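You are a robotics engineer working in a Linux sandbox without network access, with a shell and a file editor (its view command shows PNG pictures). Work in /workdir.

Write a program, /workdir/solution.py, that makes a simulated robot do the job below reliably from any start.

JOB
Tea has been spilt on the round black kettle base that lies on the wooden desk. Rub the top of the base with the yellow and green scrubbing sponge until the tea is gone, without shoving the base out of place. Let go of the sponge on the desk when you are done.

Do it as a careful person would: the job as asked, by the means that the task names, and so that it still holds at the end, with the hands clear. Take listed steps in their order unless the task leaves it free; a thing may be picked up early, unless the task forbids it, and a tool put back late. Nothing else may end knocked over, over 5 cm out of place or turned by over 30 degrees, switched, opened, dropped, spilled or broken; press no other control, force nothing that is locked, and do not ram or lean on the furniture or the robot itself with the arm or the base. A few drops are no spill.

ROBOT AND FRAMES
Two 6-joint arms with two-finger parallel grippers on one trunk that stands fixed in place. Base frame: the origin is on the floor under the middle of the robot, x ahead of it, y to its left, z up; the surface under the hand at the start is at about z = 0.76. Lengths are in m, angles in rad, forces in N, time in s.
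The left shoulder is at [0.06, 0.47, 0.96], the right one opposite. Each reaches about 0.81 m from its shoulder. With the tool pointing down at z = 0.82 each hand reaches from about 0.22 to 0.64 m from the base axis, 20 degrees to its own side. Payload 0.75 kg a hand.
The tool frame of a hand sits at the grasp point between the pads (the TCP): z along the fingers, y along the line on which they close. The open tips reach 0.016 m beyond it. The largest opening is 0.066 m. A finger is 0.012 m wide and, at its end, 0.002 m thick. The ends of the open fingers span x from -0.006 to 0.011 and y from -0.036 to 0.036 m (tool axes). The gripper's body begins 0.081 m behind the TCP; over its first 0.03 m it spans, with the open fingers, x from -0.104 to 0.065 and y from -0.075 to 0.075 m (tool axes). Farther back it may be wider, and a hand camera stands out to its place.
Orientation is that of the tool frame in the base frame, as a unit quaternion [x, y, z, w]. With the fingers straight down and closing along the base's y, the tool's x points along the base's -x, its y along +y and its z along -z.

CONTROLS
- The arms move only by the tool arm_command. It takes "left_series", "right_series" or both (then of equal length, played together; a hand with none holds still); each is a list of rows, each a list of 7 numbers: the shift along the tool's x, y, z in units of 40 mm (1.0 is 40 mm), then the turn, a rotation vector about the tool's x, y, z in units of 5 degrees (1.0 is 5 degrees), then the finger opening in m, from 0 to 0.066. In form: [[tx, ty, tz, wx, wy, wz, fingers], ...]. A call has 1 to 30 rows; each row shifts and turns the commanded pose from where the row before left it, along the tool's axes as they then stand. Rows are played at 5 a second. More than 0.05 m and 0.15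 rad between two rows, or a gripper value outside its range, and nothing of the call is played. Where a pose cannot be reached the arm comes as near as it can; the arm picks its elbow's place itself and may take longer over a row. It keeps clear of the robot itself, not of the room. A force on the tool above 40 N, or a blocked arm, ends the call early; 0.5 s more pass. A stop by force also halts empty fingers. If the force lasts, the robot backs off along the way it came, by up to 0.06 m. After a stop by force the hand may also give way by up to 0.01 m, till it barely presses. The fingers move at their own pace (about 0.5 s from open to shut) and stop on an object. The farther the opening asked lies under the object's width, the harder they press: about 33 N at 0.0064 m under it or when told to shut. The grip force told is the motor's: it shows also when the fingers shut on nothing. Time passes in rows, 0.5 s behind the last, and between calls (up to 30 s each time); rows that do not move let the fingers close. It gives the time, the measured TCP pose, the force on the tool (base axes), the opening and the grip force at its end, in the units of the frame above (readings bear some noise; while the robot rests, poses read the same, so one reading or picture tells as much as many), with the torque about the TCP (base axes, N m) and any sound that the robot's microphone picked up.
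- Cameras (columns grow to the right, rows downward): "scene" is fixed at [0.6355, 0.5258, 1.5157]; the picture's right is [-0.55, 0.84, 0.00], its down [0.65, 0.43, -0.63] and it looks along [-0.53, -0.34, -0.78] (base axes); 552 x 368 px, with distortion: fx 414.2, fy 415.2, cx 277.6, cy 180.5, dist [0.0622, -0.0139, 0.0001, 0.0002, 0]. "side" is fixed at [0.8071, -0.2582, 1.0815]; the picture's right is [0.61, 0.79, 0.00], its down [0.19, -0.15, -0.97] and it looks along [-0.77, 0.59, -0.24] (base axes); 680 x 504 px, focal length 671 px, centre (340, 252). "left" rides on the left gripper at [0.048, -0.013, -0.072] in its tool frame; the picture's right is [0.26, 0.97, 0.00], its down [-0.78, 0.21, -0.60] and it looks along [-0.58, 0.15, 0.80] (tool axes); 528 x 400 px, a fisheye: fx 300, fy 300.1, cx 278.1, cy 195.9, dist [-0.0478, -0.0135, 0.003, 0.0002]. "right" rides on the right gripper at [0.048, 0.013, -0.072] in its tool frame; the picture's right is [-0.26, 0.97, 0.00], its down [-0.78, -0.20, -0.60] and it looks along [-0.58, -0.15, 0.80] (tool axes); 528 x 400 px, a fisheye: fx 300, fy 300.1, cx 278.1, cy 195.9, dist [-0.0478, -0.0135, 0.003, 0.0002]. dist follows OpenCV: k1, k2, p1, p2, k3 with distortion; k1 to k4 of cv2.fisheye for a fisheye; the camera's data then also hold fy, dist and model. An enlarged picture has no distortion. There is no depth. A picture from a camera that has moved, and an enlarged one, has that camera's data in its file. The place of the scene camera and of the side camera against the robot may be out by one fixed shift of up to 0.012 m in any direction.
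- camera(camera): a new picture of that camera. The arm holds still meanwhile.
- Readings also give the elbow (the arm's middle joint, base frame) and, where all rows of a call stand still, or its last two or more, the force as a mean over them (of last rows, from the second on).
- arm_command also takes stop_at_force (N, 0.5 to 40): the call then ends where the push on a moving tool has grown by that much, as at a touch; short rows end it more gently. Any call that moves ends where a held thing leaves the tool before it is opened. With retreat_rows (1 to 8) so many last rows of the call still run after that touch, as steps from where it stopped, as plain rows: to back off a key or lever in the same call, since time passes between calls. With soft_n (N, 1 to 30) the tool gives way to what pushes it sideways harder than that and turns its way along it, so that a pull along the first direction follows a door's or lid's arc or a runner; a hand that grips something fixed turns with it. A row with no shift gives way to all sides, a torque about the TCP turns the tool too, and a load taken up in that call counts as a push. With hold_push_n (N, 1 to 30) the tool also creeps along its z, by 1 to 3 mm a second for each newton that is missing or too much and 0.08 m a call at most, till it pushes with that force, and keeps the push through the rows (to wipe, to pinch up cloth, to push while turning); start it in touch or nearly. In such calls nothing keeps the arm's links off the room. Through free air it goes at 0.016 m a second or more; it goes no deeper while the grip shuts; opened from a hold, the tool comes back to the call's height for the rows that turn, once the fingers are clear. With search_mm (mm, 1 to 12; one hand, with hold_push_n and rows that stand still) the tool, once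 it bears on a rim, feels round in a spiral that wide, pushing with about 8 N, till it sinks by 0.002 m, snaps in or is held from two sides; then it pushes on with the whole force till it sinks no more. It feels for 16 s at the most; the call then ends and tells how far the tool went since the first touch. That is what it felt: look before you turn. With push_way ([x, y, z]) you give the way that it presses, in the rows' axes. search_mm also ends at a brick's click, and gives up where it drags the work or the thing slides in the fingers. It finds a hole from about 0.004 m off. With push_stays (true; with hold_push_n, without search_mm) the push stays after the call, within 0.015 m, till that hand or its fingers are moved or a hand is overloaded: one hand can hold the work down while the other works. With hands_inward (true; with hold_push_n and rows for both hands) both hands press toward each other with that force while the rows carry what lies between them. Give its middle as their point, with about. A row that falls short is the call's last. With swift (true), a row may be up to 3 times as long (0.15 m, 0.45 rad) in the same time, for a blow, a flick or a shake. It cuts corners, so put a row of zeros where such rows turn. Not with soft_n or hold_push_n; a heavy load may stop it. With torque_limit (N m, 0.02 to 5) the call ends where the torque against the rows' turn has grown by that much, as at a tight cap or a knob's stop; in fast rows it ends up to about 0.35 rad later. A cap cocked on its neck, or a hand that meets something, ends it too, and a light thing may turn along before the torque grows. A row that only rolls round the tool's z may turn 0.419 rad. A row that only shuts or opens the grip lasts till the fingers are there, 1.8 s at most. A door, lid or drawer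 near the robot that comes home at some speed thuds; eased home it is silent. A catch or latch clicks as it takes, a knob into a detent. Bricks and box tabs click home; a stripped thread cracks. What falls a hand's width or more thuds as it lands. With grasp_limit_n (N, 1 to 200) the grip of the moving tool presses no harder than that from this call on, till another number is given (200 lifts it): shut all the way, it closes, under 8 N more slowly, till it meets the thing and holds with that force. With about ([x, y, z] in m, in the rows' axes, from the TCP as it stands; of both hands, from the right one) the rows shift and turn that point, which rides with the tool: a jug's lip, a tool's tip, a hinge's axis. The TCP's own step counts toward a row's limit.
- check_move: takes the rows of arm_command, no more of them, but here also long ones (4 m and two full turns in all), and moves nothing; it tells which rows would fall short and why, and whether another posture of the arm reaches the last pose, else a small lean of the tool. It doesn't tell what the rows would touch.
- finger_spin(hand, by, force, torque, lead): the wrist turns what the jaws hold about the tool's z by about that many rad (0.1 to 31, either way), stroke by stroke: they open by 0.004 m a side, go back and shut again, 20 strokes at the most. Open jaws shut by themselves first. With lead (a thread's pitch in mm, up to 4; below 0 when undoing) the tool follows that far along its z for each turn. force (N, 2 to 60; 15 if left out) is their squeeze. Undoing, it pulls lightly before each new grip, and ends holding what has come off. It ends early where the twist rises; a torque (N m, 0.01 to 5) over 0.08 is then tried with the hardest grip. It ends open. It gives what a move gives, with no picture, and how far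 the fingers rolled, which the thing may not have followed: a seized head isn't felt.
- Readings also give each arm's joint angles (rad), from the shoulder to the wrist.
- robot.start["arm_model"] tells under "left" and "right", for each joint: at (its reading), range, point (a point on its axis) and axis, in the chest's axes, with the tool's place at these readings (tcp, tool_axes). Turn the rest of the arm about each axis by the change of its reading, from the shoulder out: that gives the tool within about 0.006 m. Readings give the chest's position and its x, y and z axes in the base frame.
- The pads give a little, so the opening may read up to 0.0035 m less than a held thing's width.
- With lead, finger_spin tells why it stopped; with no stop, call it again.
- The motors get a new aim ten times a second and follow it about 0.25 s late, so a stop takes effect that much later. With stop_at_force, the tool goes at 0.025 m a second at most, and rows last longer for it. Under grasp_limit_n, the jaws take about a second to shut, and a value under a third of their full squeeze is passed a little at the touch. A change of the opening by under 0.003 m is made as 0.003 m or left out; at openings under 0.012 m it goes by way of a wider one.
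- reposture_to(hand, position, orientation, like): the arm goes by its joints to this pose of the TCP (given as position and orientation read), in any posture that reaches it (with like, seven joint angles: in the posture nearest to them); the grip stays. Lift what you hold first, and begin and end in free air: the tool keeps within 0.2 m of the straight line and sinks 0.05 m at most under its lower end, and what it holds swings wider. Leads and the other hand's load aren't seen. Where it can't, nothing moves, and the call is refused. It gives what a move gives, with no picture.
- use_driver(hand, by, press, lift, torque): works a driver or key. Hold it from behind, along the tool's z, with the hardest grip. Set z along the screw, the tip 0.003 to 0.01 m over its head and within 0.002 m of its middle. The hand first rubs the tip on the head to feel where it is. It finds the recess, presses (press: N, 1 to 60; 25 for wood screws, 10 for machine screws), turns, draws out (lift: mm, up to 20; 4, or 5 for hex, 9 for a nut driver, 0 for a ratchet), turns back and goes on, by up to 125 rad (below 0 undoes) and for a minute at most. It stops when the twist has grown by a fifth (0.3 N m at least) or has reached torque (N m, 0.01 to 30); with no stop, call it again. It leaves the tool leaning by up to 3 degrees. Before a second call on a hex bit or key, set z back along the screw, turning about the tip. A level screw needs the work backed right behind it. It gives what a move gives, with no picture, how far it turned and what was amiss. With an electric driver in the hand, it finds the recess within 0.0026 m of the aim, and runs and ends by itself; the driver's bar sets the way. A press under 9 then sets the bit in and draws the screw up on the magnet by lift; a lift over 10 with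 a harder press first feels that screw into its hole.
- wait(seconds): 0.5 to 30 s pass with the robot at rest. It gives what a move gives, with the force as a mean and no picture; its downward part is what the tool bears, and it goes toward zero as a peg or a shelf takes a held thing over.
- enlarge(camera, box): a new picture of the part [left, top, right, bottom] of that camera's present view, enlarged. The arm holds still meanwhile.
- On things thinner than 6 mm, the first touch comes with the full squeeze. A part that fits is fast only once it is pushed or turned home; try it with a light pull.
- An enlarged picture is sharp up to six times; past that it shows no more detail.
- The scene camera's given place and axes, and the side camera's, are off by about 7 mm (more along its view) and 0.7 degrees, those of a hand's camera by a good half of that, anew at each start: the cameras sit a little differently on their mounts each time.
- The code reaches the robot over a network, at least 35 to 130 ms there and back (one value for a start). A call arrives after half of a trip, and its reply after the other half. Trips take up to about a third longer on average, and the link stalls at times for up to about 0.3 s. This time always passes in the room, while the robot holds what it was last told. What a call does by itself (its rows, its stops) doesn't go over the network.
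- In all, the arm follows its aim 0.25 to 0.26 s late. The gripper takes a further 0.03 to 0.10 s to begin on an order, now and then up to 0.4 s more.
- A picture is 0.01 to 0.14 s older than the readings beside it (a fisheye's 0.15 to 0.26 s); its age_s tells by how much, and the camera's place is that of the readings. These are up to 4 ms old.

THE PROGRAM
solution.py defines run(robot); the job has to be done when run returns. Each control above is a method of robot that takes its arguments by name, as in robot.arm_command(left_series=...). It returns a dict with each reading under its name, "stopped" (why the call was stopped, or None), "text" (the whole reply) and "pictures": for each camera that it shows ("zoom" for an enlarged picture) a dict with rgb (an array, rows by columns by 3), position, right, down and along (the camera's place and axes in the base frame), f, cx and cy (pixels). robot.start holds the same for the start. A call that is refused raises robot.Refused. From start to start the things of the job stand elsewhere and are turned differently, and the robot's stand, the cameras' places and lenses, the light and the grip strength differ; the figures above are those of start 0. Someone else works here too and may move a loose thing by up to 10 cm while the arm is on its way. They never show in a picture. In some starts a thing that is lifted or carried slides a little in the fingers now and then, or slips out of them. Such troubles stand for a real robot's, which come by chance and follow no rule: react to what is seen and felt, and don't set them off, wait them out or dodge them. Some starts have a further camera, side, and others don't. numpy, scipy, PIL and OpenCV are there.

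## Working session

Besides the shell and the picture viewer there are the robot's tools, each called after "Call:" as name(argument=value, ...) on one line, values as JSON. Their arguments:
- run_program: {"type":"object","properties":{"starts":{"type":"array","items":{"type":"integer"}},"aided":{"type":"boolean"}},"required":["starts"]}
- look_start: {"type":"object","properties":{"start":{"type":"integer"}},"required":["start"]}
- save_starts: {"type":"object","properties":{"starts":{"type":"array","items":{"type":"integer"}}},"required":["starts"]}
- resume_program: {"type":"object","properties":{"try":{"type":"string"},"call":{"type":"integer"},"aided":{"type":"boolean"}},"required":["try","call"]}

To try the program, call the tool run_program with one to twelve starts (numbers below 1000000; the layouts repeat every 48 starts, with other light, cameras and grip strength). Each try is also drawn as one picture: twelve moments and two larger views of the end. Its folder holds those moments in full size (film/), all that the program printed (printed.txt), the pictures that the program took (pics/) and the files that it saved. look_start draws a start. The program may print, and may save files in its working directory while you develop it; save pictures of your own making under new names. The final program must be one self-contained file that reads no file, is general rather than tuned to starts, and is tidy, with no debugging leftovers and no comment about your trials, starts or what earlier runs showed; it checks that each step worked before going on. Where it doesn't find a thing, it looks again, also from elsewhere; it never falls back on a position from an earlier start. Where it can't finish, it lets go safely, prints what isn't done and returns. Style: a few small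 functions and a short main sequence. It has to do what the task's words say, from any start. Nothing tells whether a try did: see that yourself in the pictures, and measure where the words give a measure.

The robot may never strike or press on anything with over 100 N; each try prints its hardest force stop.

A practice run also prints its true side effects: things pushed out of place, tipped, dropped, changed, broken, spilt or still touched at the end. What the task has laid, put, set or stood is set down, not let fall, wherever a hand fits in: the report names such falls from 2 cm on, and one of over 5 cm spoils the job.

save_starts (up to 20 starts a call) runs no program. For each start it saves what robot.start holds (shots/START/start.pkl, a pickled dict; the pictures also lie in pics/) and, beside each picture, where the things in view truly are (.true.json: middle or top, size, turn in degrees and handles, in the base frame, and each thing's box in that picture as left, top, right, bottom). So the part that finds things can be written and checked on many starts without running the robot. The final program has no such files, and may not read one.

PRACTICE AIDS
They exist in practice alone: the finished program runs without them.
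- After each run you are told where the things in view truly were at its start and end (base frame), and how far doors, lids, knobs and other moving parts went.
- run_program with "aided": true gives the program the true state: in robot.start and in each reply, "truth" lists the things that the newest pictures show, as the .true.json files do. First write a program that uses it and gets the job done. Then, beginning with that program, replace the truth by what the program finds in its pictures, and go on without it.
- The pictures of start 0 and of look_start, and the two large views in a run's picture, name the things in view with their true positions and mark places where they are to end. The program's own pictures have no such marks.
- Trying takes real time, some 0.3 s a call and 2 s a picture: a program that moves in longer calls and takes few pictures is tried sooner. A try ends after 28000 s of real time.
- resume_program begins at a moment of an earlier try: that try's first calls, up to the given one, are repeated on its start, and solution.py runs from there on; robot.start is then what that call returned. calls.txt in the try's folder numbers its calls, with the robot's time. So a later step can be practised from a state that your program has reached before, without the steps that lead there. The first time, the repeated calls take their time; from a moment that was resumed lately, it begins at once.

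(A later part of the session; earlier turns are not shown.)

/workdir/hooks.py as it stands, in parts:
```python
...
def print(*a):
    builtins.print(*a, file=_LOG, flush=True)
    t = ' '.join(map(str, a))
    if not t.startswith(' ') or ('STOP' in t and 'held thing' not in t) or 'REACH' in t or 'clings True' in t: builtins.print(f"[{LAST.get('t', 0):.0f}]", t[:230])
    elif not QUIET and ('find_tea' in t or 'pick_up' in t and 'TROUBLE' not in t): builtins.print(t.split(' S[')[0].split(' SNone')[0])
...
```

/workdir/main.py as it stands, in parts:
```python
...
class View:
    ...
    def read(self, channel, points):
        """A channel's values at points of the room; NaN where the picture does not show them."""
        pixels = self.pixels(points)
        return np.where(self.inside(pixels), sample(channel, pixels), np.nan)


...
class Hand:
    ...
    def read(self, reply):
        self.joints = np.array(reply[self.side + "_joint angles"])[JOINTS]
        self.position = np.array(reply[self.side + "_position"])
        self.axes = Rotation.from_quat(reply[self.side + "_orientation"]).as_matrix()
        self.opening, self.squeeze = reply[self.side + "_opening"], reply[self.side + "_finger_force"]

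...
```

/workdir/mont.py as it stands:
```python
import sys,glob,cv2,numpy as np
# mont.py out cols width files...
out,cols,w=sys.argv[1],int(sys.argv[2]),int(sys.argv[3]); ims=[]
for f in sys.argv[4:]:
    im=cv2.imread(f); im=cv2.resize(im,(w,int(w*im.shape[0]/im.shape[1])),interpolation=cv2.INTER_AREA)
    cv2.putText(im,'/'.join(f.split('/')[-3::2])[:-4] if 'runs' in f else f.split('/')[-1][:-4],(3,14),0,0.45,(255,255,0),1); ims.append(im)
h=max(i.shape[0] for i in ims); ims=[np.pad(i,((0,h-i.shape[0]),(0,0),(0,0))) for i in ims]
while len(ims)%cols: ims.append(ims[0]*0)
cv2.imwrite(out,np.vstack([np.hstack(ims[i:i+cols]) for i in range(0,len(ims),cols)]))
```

Call:
run_program(starts=[11,22,33,26,43,1,4,16], aided=true)

```text
start 11: the program ran to its end; ended at 172 s after 128 calls; force stops 0; side effects: none; picture: runs/027_start11/film.png
truly, at the start (base frame, m): sponge middle [0.373, -0.135, 0.776]; kettle base middle [0.39, 0.07, 0.771], turned -90.0 degrees; iron cord middle [0.554, 0.077, 0.795]; soldering station power switch middle [0.56, -0.204, 0.819], turned to -12.0 degrees (shut -12.0, open 12.0); solder reel middle [0.512, -0.26, 0.796], turned -90.0 degrees; parts bag middle [0.585, 0.24, 0.77], turned -75.0 degrees; soldering station heat dial middle [0.556, -0.166, 0.788], turned to 0.0 degrees (shut 0.0, open 180.0); gooseneck holder middle [0.443, 0.339, 0.801], turned -90.0 degrees; soldering iron middle [0.541, 0.413, 0.869], turned -6.0 degrees; driver board middle [0.505, -0.36, 0.764], turned -82.0 degrees; soldering station middle [0.623, -0.16, 0.805], turned -90.0 degrees; cordless drill trigger middle [0.69, 0.307, 0.935], slid to -0.0 (shut 0.0, open 0.008); cordless drill middle [0.69, 0.284, 0.885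], turned 180.0 degrees; usb stick middle [0.484, 0.399, 0.764], turned 110.0 degrees; small measuring cup middle [0.575, 0.365, 0.785], turned -90.0 degrees; plywood tag middle [0.595, -0.37, 0.762], turned -96.0 degrees
truly, at the end (base frame, m): sponge middle [0.286, -0.05, 0.776]; needle-nose pliers middle [0.406, 0.448, 0.765], turned -140.0 degrees; soldering iron middle [0.541, 0.413, 0.869], turned -6.0 degrees; gooseneck holder middle [0.443, 0.339, 0.801], turned -90.0 degrees; usb stick middle [0.484, 0.399, 0.764], turned 110.0 degrees; lithium cell middle [0.498, -0.481, 0.769], turned -85.0 degrees; flux brush middle [0.465, -0.56, 0.769], turned -90.0 degrees; driver board middle [0.505, -0.36, 0.764], turned -82.0 degrees; test cradle clamp middle [0.55, -0.593, 0.847], turned to 105.0 degrees (shut 0.0, open 105.0); iron stand middle [0.553, 0.468, 0.826], turned -90.0 degrees; solder reel middle [0.512, -0.26, 0.796], turned -90.0 degrees; small measuring cup middle [0.575, 0.365, 0.785], turned -90.0 degrees; lithium cell middle [0.56, -0.491, 0.769], turned -85.0 degrees; small top drawer middle [0.654, 0.525, 0.903], slid to 0.0 (shut 0.0, open 0.085); soldering station power switch middle [0.56, -0.204, 0.819], turned to -12.0 degrees (shut -12.0, open 12.0); plywood tag middle [0.595, -0.37, 0.762], turned -96.0 degrees
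truly, parts that move: soldering station power switch turns from -12 (shut) to 12 (open) degrees: -12 at the start, -12 to -12 on the way, -12 at the end; soldering station heat dial turns from 0 (shut) to 180 (open) degrees: 0 at the start, 0 to 0 on the way, 0 at the end; cordless drill trigger slides from 0 (shut) to 8 (open) mm: -0 at the start, -0 to -0 on the way, -0 at the end; drill chuck turns from 0 (shut) to 360 (open) degrees: -0 at the start, -0 to -0 on the way, -0 at the end; test cradle clamp turns from 0 (shut) to 105 (open) degrees: 105 at the start, 105 to 105 on the way, 105 at the end; small middle drawer slides from 0 (shut) to 85 (open) mm: 0 at the start, 0 to 0 on the way, 0 at the end; small top drawer slides from 0 (shut) to 85 (open) mm: 0 at the start, 0 to 0 on the way, 0 at the end
 t15 find_tea 2392 [-40, 1, -6]
 t44 pick_up right [29, 20, 0] 4.4
 t95 pick_up left [27, 21, 0] 4.3
 t166 find_tea 0 0
[171] The tea is gone and the sponge lies on the desk.

start 22: the program ran to its end; ended at 184 s after 137 calls; force stops 0; side effects: none; picture: runs/027_start22/film.png
truly, at the start (base frame, m): sponge middle [0.387, -0.119, 0.776]; kettle base middle [0.54, 0.17, 0.771], turned -90.0 degrees
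truly, at the end (base frame, m): sponge middle [0.418, 0.025, 0.776]; gooseneck holder middle [0.593, 0.439, 0.801], turned -90.0 degrees; needle-nose pliers middle [0.556, 0.548, 0.765], turned -140.0 degrees; flux brush middle [0.615, -0.46, 0.769], turned -90.0 degrees; soldering iron middle [0.691, 0.513, 0.869], turned -6.0 degrees
truly, parts that move: soldering station heat dial turns from 0 (shut) to 180 (open) degrees: 0 at the start, 0 to 0 on the way, 0 at the end; soldering station power switch turns from -12 (shut) to 12 (open) degrees: -12 at the start, -12 to -12 on the way, -12 at the end; cordless drill trigger slides from 0 (shut) to 8 (open) mm: -0 at the start, -0 to -0 on the way, -0 at the end; drill chuck turns from 0 (shut) to 360 (open) degrees: -0 at the start, -0 to -0 on the way, -0 at the end
 t14 find_tea 2536 [-42, -1, -6]
 t42 pick_up right [29, 21, 0] 5.2
 t86 pick_up left [27, 21, 0] 5.0
 t179 find_tea 0 0
[184] The tea is gone and the sponge lies on the desk.

start 33: the program ran to its end; ended at 191 s after 136 calls; force stops 0; side effects: none; picture: runs/027_start33/film.png
truly, at the start (base frame, m): sponge middle [0.454, -0.169, 0.776]; solder reel middle [0.562, -0.16, 0.796], turned -90.0 degrees; soldering station power switch middle [0.61, -0.104, 0.819], turned to -12.0 degrees (shut -12.0, open 12.0); driver board middle [0.555, -0.26, 0.764], turned -82.0 degrees; kettle base middle [0.44, 0.17, 0.771], turned -90.0 degrees; soldering station heat dial middle [0.606, -0.066, 0.788], turned to 0.0 degrees (shut 0.0, open 180.0); lithium cell middle [0.548, -0.381, 0.769], turned -85.0 degrees; plywood tag middle [0.645, -0.27, 0.762], turned -96.0 degrees; soldering station middle [0.673, -0.06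, 0.805], turned -90.0 degrees; iron cord middle [0.604, 0.177, 0.795]; flux brush middle [0.515, -0.46, 0.769], turned -90.0 degrees; lithium cell middle [0.61, -0.391, 0.769], turned -85.0 degrees; test cradle clamp middle [0.6, -0.493, 0.847], turned to 105.0 degrees (shut 0.0, open 105.0); gooseneck holder middle [0.493, 0.439, 0.801], turned -90.0 degrees
truly, at the end (base frame, m): sponge middle [0.402, 0.008, 0.776]; gooseneck holder middle [0.493, 0.439, 0.801], turned -90.0 degrees; needle-nose pliers middle [0.456, 0.548, 0.765], turned -140.0 degrees; soldering iron middle [0.591, 0.513, 0.869], turned -6.0 degrees; flux brush middle [0.515, -0.46, 0.769], turned -90.0 degrees; usb stick middle [0.534, 0.499, 0.764], turned 110.0 degrees; test cradle clamp middle [0.6, -0.493, 0.847], turned to 105.0 degrees (shut 0.0, open 105.0); lithium cell middle [0.548, -0.381, 0.769], turned -85.0 degrees; kettle base middle [0.44, 0.17, 0.771], turned -90.0 degrees; needle-nose pliers middle [0.658, 0.635, 1.026], turned -88.0 degrees; driver board middle [0.555, -0.26, 0.764], turned -82.0 degrees; lithium cell middle [0.61, -0.391, 0.769], turned -85.0 degrees; small measuring cup middle [0.625, 0.465, 0.785], turned -90.0 degrees; iron stand middle [0.603, 0.568, 0.826], turned -90.0 degrees
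truly, parts that move: soldering station power switch turns from -12 (shut) to 12 (open) degrees: -12 at the start, -12 to -12 on the way, -12 at the end; soldering station heat dial turns from 0 (shut) to 180 (open) degrees: 0 at the start, 0 to 0 on the way, 0 at the end; test cradle clamp turns from 0 (shut) to 105 (open) degrees: 105 at the start, 105 to 105 on the way, 105 at the end; cordless drill trigger slides from 0 (shut) to 8 (open) mm: -0 at the start, -0 to -0 on the way, -0 at the end
 t15 find_tea 2603 [-41, -1, -6]
 t47 pick_up right [27, 20, 0] 4.4
 t92 pick_up left [28, 24, 0] 4.7
 t185 find_tea 0 0
[191] The tea is gone and the sponge lies on the desk.

start 26: the program ran to its end; ended at 167 s after 134 calls; force stops 0; side effects: none; picture: runs/027_start26/film.png
truly, at the start (base frame, m): sponge middle [0.333, -0.085, 0.776]; soldering station power switch middle [0.56, -0.204, 0.819], turned to -12.0 degrees (shut -12.0, open 12.0); soldering station heat dial middle [0.556, -0.166, 0.788], turned to 0.0 degrees (shut 0.0, open 180.0); solder reel middle [0.512, -0.26, 0.796], turned -90.0 degrees; soldering station middle [0.623, -0.16, 0.805], turned -90.0 degrees; kettle base middle [0.39, 0.07, 0.771], turned -90.0 degrees; driver board middle [0.505, -0.36, 0.764], turned -82.0 degrees; iron cord middle [0.554, 0.078, 0.795]; gooseneck holder middle [0.443, 0.339, 0.801], turned -90.0 degrees; soldering iron middle [0.541, 0.413, 0.869], turned -6.0 degrees; plywood tag middle [0.595, -0.37, 0.762], turned -96.0 degrees; parts bag middle [0.585, 0.24, 0.77], turned -75.0 degrees; lithium cell middle [0.498, -0.481, 0.769], turned -85.0 degrees; usb stick middle [0.484, 0.399, 0.764], turned 110.0 degrees;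 cordless drill trigger middle [0.69, 0.307, 0.935], slid to -0.0 (shut 0.0, open 0.008); needle-nose pliers middle [0.406, 0.448, 0.765], turned -140.0 degrees
truly, at the end (base frame, m): sponge middle [0.263, -0.067, 0.776]; needle-nose pliers middle [0.406, 0.448, 0.765], turned -140.0 degrees; soldering iron middle [0.541, 0.413, 0.869], turned -6.0 degrees; gooseneck holder middle [0.443, 0.339, 0.801], turned -90.0 degrees; screwdriver middle [0.616, 0.456, 1.055], turned -90.0 degrees; needle-nose pliers middle [0.607, 0.535, 1.026], turned -88.0 degrees; paint marker middle [0.616, 0.497, 1.021], turned -90.0 degrees; usb stick middle [0.484, 0.399, 0.764], turned 110.0 degrees; flux brush middle [0.465, -0.56, 0.769], turned -90.0 degrees; lithium cell middle [0.498, -0.481, 0.769], turned -85.0 degrees; needle-nose pliers middle [0.617, 0.585, 1.025], turned -90.0 degrees; driver board middle [0.505, -0.36, 0.764], turned -82.0 degrees; test cradle clamp middle [0.55, -0.593, 0.847], turned to 105.0 degrees (shut 0.0, open 105.0); iron stand middle [0.553, 0.468, 0.826], turned -90.0 degrees; screwdriver middle [0.664, 0.463, 1.036], turned -90.0 degrees; screwdriver middle [0.662, 0.493, 1.034], turned -90.0 degrees
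truly, parts that move: soldering station power switch turns from -12 (shut) to 12 (open) degrees: -12 at the start, -12 to -12 on the way, -12 at the end; soldering station heat dial turns from 0 (shut) to 180 (open) degrees: 0 at the start, 0 to 0 on the way, 0 at the end; cordless drill trigger slides from 0 (shut) to 8 (open) mm: -0 at the start, -0 to -0 on the way, -0 at the end; test cradle clamp turns from 0 (shut) to 105 (open) degrees: 105 at the start, 105 to 105 on the way, 105 at the end; small top drawer slides from 0 (shut) to 85 (open) mm: 0 at the start, 0 to 0 on the way, 0 at the end
 t15 find_tea 2613 [-41, -3, -6]
 t46 pick_up right [30, 22, 0] 4.0
 t90 pick_up left [28, 23, 0] 4.5
 t161 find_tea 0 0
[167] The tea is gone and the sponge lies on the desk.

start 43: the program ran to its end; ended at 163 s after 123 calls; force stops 0; side effects: none; picture: runs/027_start43/film.png
truly, at the start (base frame, m): sponge middle [0.402, -0.128, 0.776]; kettle base middle [0.54, 0.17, 0.771], turned -90.0 degrees; iron cord middle [0.704, 0.178, 0.795]
truly, at the end (base frame, m): sponge middle [0.426, 0.036, 0.776]; gooseneck holder middle [0.593, 0.439, 0.801], turned -90.0 degrees; needle-nose pliers middle [0.556, 0.548, 0.765], turned -140.0 degrees; flux brush middle [0.615, -0.46, 0.769], turned -90.0 degrees
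truly, parts that move: soldering station heat dial turns from 0 (shut) to 180 (open) degrees: 0 at the start, 0 to 0 on the way, 0 at the end; soldering station power switch turns from -12 (shut) to 12 (open) degrees: -12 at the start, -12 to -12 on the way, -12 at the end; cordless drill trigger slides from 0 (shut) to 8 (open) mm: -0 at the start, -0 to -0 on the way, -0 at the end; drill chuck turns from 0 (shut) to 360 (open) degrees: -0 at the start, -0 to -0 on the way, -0 at the end
 t15 find_tea 2374 [-40, 0, -6]
 t42 pick_up right [26, 23, 0] 4.7
 t85 pick_up left [25, 23, 0] 5.5
 t157 find_tea 0 0
[162] The tea is gone and the sponge lies on the desk.

start 1: the program ran to its end; ended at 161 s after 125 calls; force stops 0; side effects: none; picture: runs/027_start1/film.png
truly, at the start (base frame, m): sponge middle [0.381, -0.045, 0.776]; kettle base middle [0.39, 0.17, 0.771], turned -90.0 degrees; soldering station power switch middle [0.56, -0.104, 0.819], turned to -12.0 degrees (shut -12.0, open 12.0); solder reel middle [0.512, -0.16, 0.796], turned -90.0 degrees; soldering station heat dial middle [0.556, -0.066, 0.788], turned to 0.0 degrees (shut 0.0, open 180.0); iron cord middle [0.554, 0.177, 0.795]; driver board middle [0.505, -0.26, 0.764], turned -82.0 degrees; gooseneck holder middle [0.443, 0.439, 0.801], turned -90.0 degrees; soldering station middle [0.623, -0.06, 0.805], turned -90.0 degrees; soldering iron middle [0.541, 0.513, 0.869], turned -6.0 degrees; parts bag middle [0.585, 0.34, 0.77], turned -75.0 degrees; plywood tag middle [0.595, -0.27, 0.762], turned -96.0 degrees; lithium cell middle [0.498, -0.381, 0.769], turned -85.0 degrees; cordless drill trigger middle [0.69, 0.407, 0.935], slid to -0.0 (shut 0.0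, open 0.008); usb stick middle [0.484, 0.499, 0.764], turned 110.0 degrees; cordless drill middle [0.69, 0.384, 0.885], turned 180.0 degrees
truly, at the end (base frame, m): sponge middle [0.38, -0.004, 0.776]; gooseneck holder middle [0.443, 0.439, 0.801], turned -90.0 degrees; soldering iron middle [0.541, 0.513, 0.869], turned -6.0 degrees; needle-nose pliers middle [0.406, 0.548, 0.765], turned -140.0 degrees; flux brush middle [0.465, -0.46, 0.769], turned -90.0 degrees; test cradle clamp middle [0.55, -0.493, 0.847], turned to 105.0 degrees (shut 0.0, open 105.0); usb stick middle [0.484, 0.499, 0.764], turned 110.0 degrees; lithium cell middle [0.498, -0.381, 0.769], turned -85.0 degrees; kettle base middle [0.39, 0.17, 0.771], turned -90.0 degrees; lithium cell middle [0.56, -0.391, 0.769], turned -85.0 degrees; driver board middle [0.505, -0.26, 0.764], turned -82.0 degrees; iron stand middle [0.553, 0.568, 0.826], turned -90.0 degrees; test cradle middle [0.555, -0.56, 0.776], turned -90.0 degrees; parts bag middle [0.585, 0.34, 0.77], turned -75.0 degrees; black banana plug middle [0.593, -0.54, 0.793], turned -90.0 degrees; red banana plug middle [0.593, -0.58, 0.793], turned -90.0 degrees
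truly, parts that move: soldering station power switch turns from -12 (shut) to 12 (open) degrees: -12 at the start, -12 to -12 on the way, -12 at the end; soldering station heat dial turns from 0 (shut) to 180 (open) degrees: 0 at the start, 0 to 0 on the way, 0 at the end; cordless drill trigger slides from 0 (shut) to 8 (open) mm: -0 at the start, -0 to -0 on the way, -0 at the end; test cradle clamp turns from 0 (shut) to 105 (open) degrees: 105 at the start, 105 to 105 on the way, 105 at the end; drill chuck turns from 0 (shut) to 360 (open) degrees: -0 at the start, -0 to -0 on the way, -0 at the end
 t15 find_tea 2394 [-40, 0, -6]
 t44 pick_up right [29, 21, 0] 4.4
 t93 pick_up left [29, 22, 0] 4.5
 t156 find_tea 0 0
[161] The tea is gone and the sponge lies on the desk.

start 4: the program ran to its end; ended at 173 s after 125 calls; force stops 0; side effects: none; picture: runs/027_start4/film.png
truly, at the start (base frame, m): sponge middle [0.414, -0.027, 0.776]; kettle base middle [0.44, 0.17, 0.771], turned -90.0 degrees; gooseneck holder middle [0.493, 0.439, 0.801], turned -90.0 degrees; iron cord middle [0.604, 0.177, 0.795]; soldering iron middle [0.591, 0.513, 0.869], turned -6.0 degrees; parts bag middle [0.635, 0.34, 0.77], turned -75.0 degrees; usb stick middle [0.534, 0.499, 0.764], turned 110.0 degrees; needle-nose pliers middle [0.456, 0.548, 0.765], turned -140.0 degrees; small measuring cup middle [0.625, 0.465, 0.785], turned -90.0 degrees; cordless drill trigger middle [0.74, 0.407, 0.935], slid to -0.0 (shut 0.0, open 0.008); cordless drill middle [0.74, 0.384, 0.885], turned 180.0 degrees; soldering station power switch middle [0.61, -0.104, 0.819], turned to -12.0 degrees (shut -12.0, open 12.0); screwdriver middle [0.667, 0.556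, 1.055], turned -90.0 degrees; solder reel middle [0.562, -0.16, 0.796], turned -90.0 degrees; soldering station heat dial middle [0.606, -0.066, 0.788], turned to 0.0 degrees (shut 0.0, open 180.0); drill chuck middle [0.74, 0.477, 0.982], turned to -0.0 degrees (shut 0.0, open 360.0)
truly, at the end (base frame, m): sponge middle [0.398, 0.01, 0.776]; gooseneck holder middle [0.493, 0.439, 0.801], turned -90.0 degrees; soldering iron middle [0.591, 0.513, 0.869], turned -6.0 degrees; needle-nose pliers middle [0.456, 0.548, 0.765], turned -140.0 degrees; flux brush middle [0.515, -0.46, 0.769], turned -90.0 degrees; test cradle clamp middle [0.6, -0.493, 0.847], turned to 105.0 degrees (shut 0.0, open 105.0); usb stick middle [0.534, 0.499, 0.764], turned 110.0 degrees; lithium cell middle [0.548, -0.381, 0.769], turned -85.0 degrees; screwdriver middle [0.667, 0.556, 1.055], turned -90.0 degrees; kettle base middle [0.44, 0.17, 0.771], turned -90.0 degrees; paint marker middle [0.666, 0.596, 1.021], turned -90.0 degrees; needle-nose pliers middle [0.658, 0.635, 1.026], turned -88.0 degrees; driver board middle [0.555, -0.26, 0.764], turned -82.0 degrees; lithium cell middle [0.61, -0.391, 0.769], turned -85.0 degrees; small measuring cup middle [0.625, 0.465, 0.785], turned -90.0 degrees
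truly, parts that move: cordless drill trigger slides from 0 (shut) to 8 (open) mm: -0 at the start, -0 to -0 on the way, -0 at the end; soldering station power switch turns from -12 (shut) to 12 (open) degrees: -12 at the start, -12 to -12 on the way, -12 at the end; soldering station heat dial turns from 0 (shut) to 180 (open) degrees: 0 at the start, 0 to 0 on the way, 0 at the end; drill chuck turns from 0 (shut) to 360 (open) degrees: -0 at the start, -0 to -0 on the way, -0 at the end; test cradle clamp turns from 0 (shut) to 105 (open) degrees: 105 at the start, 105 to 105 on the way, 105 at the end
 t15 find_tea 2397 [-40, 2, -6]
 t51 pick_up right [26, 20, 0] 4.9
 t93 pick_up left [27, 25, 0] 5.3
 t167 find_tea 0 0
[172] The tea is gone and the sponge lies on the desk.

start 16: the program ran to its end; ended at 184 s after 138 calls; force stops 0; side effects: none; picture: runs/027_start16/film.png
truly, at the start (base frame, m): sponge middle [0.334, -0.165, 0.776]; kettle base middle [0.44, 0.07, 0.771], turned -90.0 degrees; solder reel middle [0.562, -0.26, 0.796], turned -90.0 degrees; soldering station power switch middle [0.61, -0.204, 0.819], turned to -12.0 degrees (shut -12.0, open 12.0); soldering station heat dial middle [0.606, -0.166, 0.788], turned to 0.0 degrees (shut 0.0, open 180.0); driver board middle [0.555, -0.36, 0.764], turned -82.0 degrees; iron cord middle [0.604, 0.077, 0.795]; soldering station middle [0.673, -0.16, 0.805], turned -90.0 degrees; gooseneck holder middle [0.493, 0.339, 0.801], turned -90.0 degrees; lithium cell middle [0.548, -0.481, 0.769], turned -85.0 degrees; plywood tag middle [0.645, -0.37, 0.762], turned -96.0 degrees; parts bag middle [0.635, 0.24, 0.77], turned -75.0 degrees; soldering iron middle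 [0.591, 0.413, 0.869], turned -6.0 degrees; flux brush middle [0.515, -0.56, 0.769], turned -90.0 degrees
truly, at the end (base frame, m): sponge middle [0.306, -0.044, 0.776]; needle-nose pliers middle [0.456, 0.448, 0.765], turned -140.0 degrees; gooseneck holder middle [0.493, 0.339, 0.801], turned -90.0 degrees; soldering iron middle [0.591, 0.413, 0.869], turned -6.0 degrees; usb stick middle [0.534, 0.399, 0.764], turned 110.0 degrees; screwdriver middle [0.667, 0.456, 1.055], turned -90.0 degrees; flux brush middle [0.515, -0.56, 0.769], turned -90.0 degrees; needle-nose pliers middle [0.658, 0.535, 1.026], turned -88.0 degrees; lithium cell middle [0.548, -0.481, 0.769], turned -85.0 degrees; paint marker middle [0.666, 0.496, 1.021], turned -90.0 degrees; driver board middle [0.555, -0.36, 0.764], turned -82.0 degrees; test cradle clamp middle [0.6, -0.593, 0.847], turned to 105.0 degrees (shut 0.0, open 105.0); needle-nose pliers middle [0.668, 0.585, 1.025], turned -90.0 degrees; iron stand middle [0.603, 0.468, 0.826], turned -90.0 degrees; solder reel middle [0.562, -0.26, 0.796], turned -90.0 degrees; lithium cell middle [0.61, -0.491, 0.769], turned -85.0 degrees
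truly, parts that move: soldering station power switch turns from -12 (shut) to 12 (open) degrees: -12 at the start, -12 to -12 on the way, -12 at the end; soldering station heat dial turns from 0 (shut) to 180 (open) degrees: 0 at the start, 0 to 0 on the way, 0 at the end; test cradle clamp turns from 0 (shut) to 105 (open) degrees: 105 at the start, 105 to 105 on the way, 105 at the end; cordless drill trigger slides from 0 (shut) to 8 (open) mm: -0 at the start, -0 to -0 on the way, -0 at the end
 t14 find_tea 2577 [-42, 1, -6]
 t42 pick_up right [30, 20, 0] 4.2
 t86 pick_up left [27, 20, 0] 4.8
 t179 find_tea 0 0
[184] The tea is gone and the sponge lies on the desk.
```

```bash
cd /workdir && cat > rep.py <<'E'
import sys,glob,re,os,subprocess
# rep.py RUN : base moves, clings, troubles and a montage of the last looks at the base
run=sys.argv[1]; files=[]
for d in sorted(glob.glob(f'runs/{run}_start*'),key=os.path.getmtime):
    if os.path.exists(d+'/log.txt'):
        t=open(d+'/log.txt').read(); B=re.findall(r'B\(\[(-?\d+), (-?\d+)\], (\S+)\)',t)
        print(d[5:], B[0] if B else None, '->', B[-1] if B else None, 'cling',t.count('clings True'),'trouble',t.count('Beginning'),'stops',t.count('STOP'), 'strokes',[s.count('[')-1 for s in re.findall(r'plan_strokes (.*)',t)])
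    z=sorted(glob.glob(d+'/pics/*zoom*.png'))
    if z: files.append(z[0])
if files: subprocess.run(['python3','mont.py','my/a.png','4','460']+files)
E
python3 rep.py 027
```

```text
027_start26 ('390', '70', '-90.0') -> ('390', '70', '-90.0') cling 0 trouble 0 stops 2 strokes [3]
027_start4 ('440', '170', '-90.0') -> ('440', '170', '-90.0') cling 0 trouble 0 stops 0 strokes [3]
027_start1 ('390', '170', '-90.0') -> ('390', '170', '-90.0') cling 0 trouble 0 stops 2 strokes [3]
027_start43 ('540', '170', '-90.0') -> ('540', '170', '-90.0') cling 0 trouble 0 stops 4 strokes [3]
027_start11 ('390', '70', '-90.0') -> ('390', '70', '-90.0') cling 0 trouble 0 stops 0 strokes [3]
027_start16 ('440', '70', '-90.0') -> ('440', '70', '-90.0') cling 0 trouble 0 stops 2 strokes [5]
027_start33 ('440', '170', '-90.0') -> ('440', '170', '-90.0') cling 0 trouble 0 stops 0 strokes [5]
027_start22 ('540', '170', '-90.0') -> ('534', '166', '-90.0') cling 0 trouble 0 stops 1 strokes [5]
```

View /workdir/my/a.png

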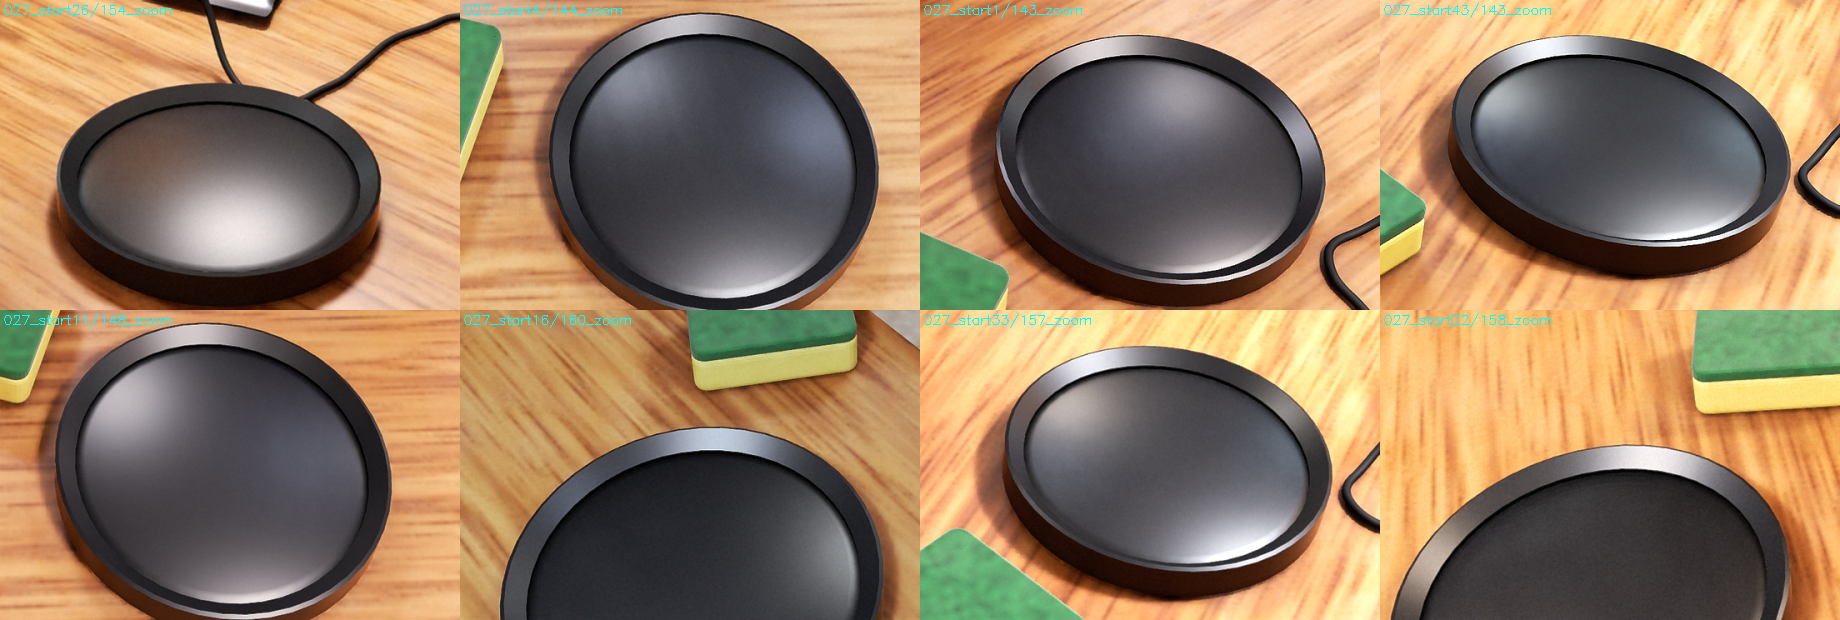

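```bash
cd /workdir && cp main.py my/main_v027.py && sed -n '/pick_up left/,/find_tea/p' runs/027_start22/log.txt | cut -c1-150; grep -h "seat" runs/027_start22/log.txt | cut -c1-60 | tr '\n' ';'
```

```text
 t86 pick_up left [27, 21, 0] 5.0 S[379, -12, 817, 835] B([540, 170], -90.0) shift[1, 0, -1]
 t86 plan_strokes [[-26.9, 15.5], [-2.0, 15.5], [2.9, 15.5], [27.8, 15.5], [32.7, 15.5]]
 t93 fit_base [544, 171, 782] [-0.0, -0.9] n15 e0.54 S[549, 164, 823, 851] B([540, 170], -90.0)
 t104 fit_base [545, 169, 781] [-0.6, -1.1] n14 e0.55 S[557, 169, 822, 850] B([540, 170], -90.0)
 t114 fit_base [543, 169, 781] [-0.4, -0.5] n12 e0.56 S[557, 168, 821, 850] B([540, 170], -90.0)
 t125 fit_base [534, 171, 785] [0.8, 3.5] n15 e0.58 S[555, 176, 821, 851] B([540, 170], -90.0)
 t136 fit_base [528, 170, 786] [-0.1, 5.8] n12 e0.57 S[548, 181, 824, 856] B([540, 170], -90.0)
 t144 free_place [420, 30, 790] 168 [1.9, -0.0]
 t157 fit_sponge [419, 28, 791] 169 [2.6, -0.7] e0.58 n137 S[418, 25, 776, 792] B([534, 166], -90.0)
 t157 seat [27, -1, -14] 1.1
 t161 clings False S[418, 25, 776, 792] B([534, 166], -90.0)
 t172 fit_base [533, 169, 783] [-0.3, -0.1] n27 e0.37 S[418, 25, 776, 792] B([534, 166], -90.0)
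 t175 fit_base [540, 171, 785] [-0.2, -1.6] n28 e0.41 S[418, 25, 776, 792] B([534, 166], -90.0)
 t179 fit_base [532, 169, 783] [0.1, 0.1] n30 e0.40 S[418, 25, 776, 792] B([534, 166], -90.0)
 t179 find_tea 0 0
 t36 seat [28, 0, -20] 4.0; t36 seat [28, 0, -20] 4.0; t38 seat [29, 1, -21] 0.9; t38 seat [29, 1, -21] 0.9; t49 seat [29, 0, -20] 0.7; t79 seat [26, 0, -20] 2.7; t79 seat [26, 0, -20] 2.7; t81 seat [27, -1, -21] 0.7; t81 seat [27, -1, -21] 0.7; t157 seat [27, -1, -14] 1.1;
```

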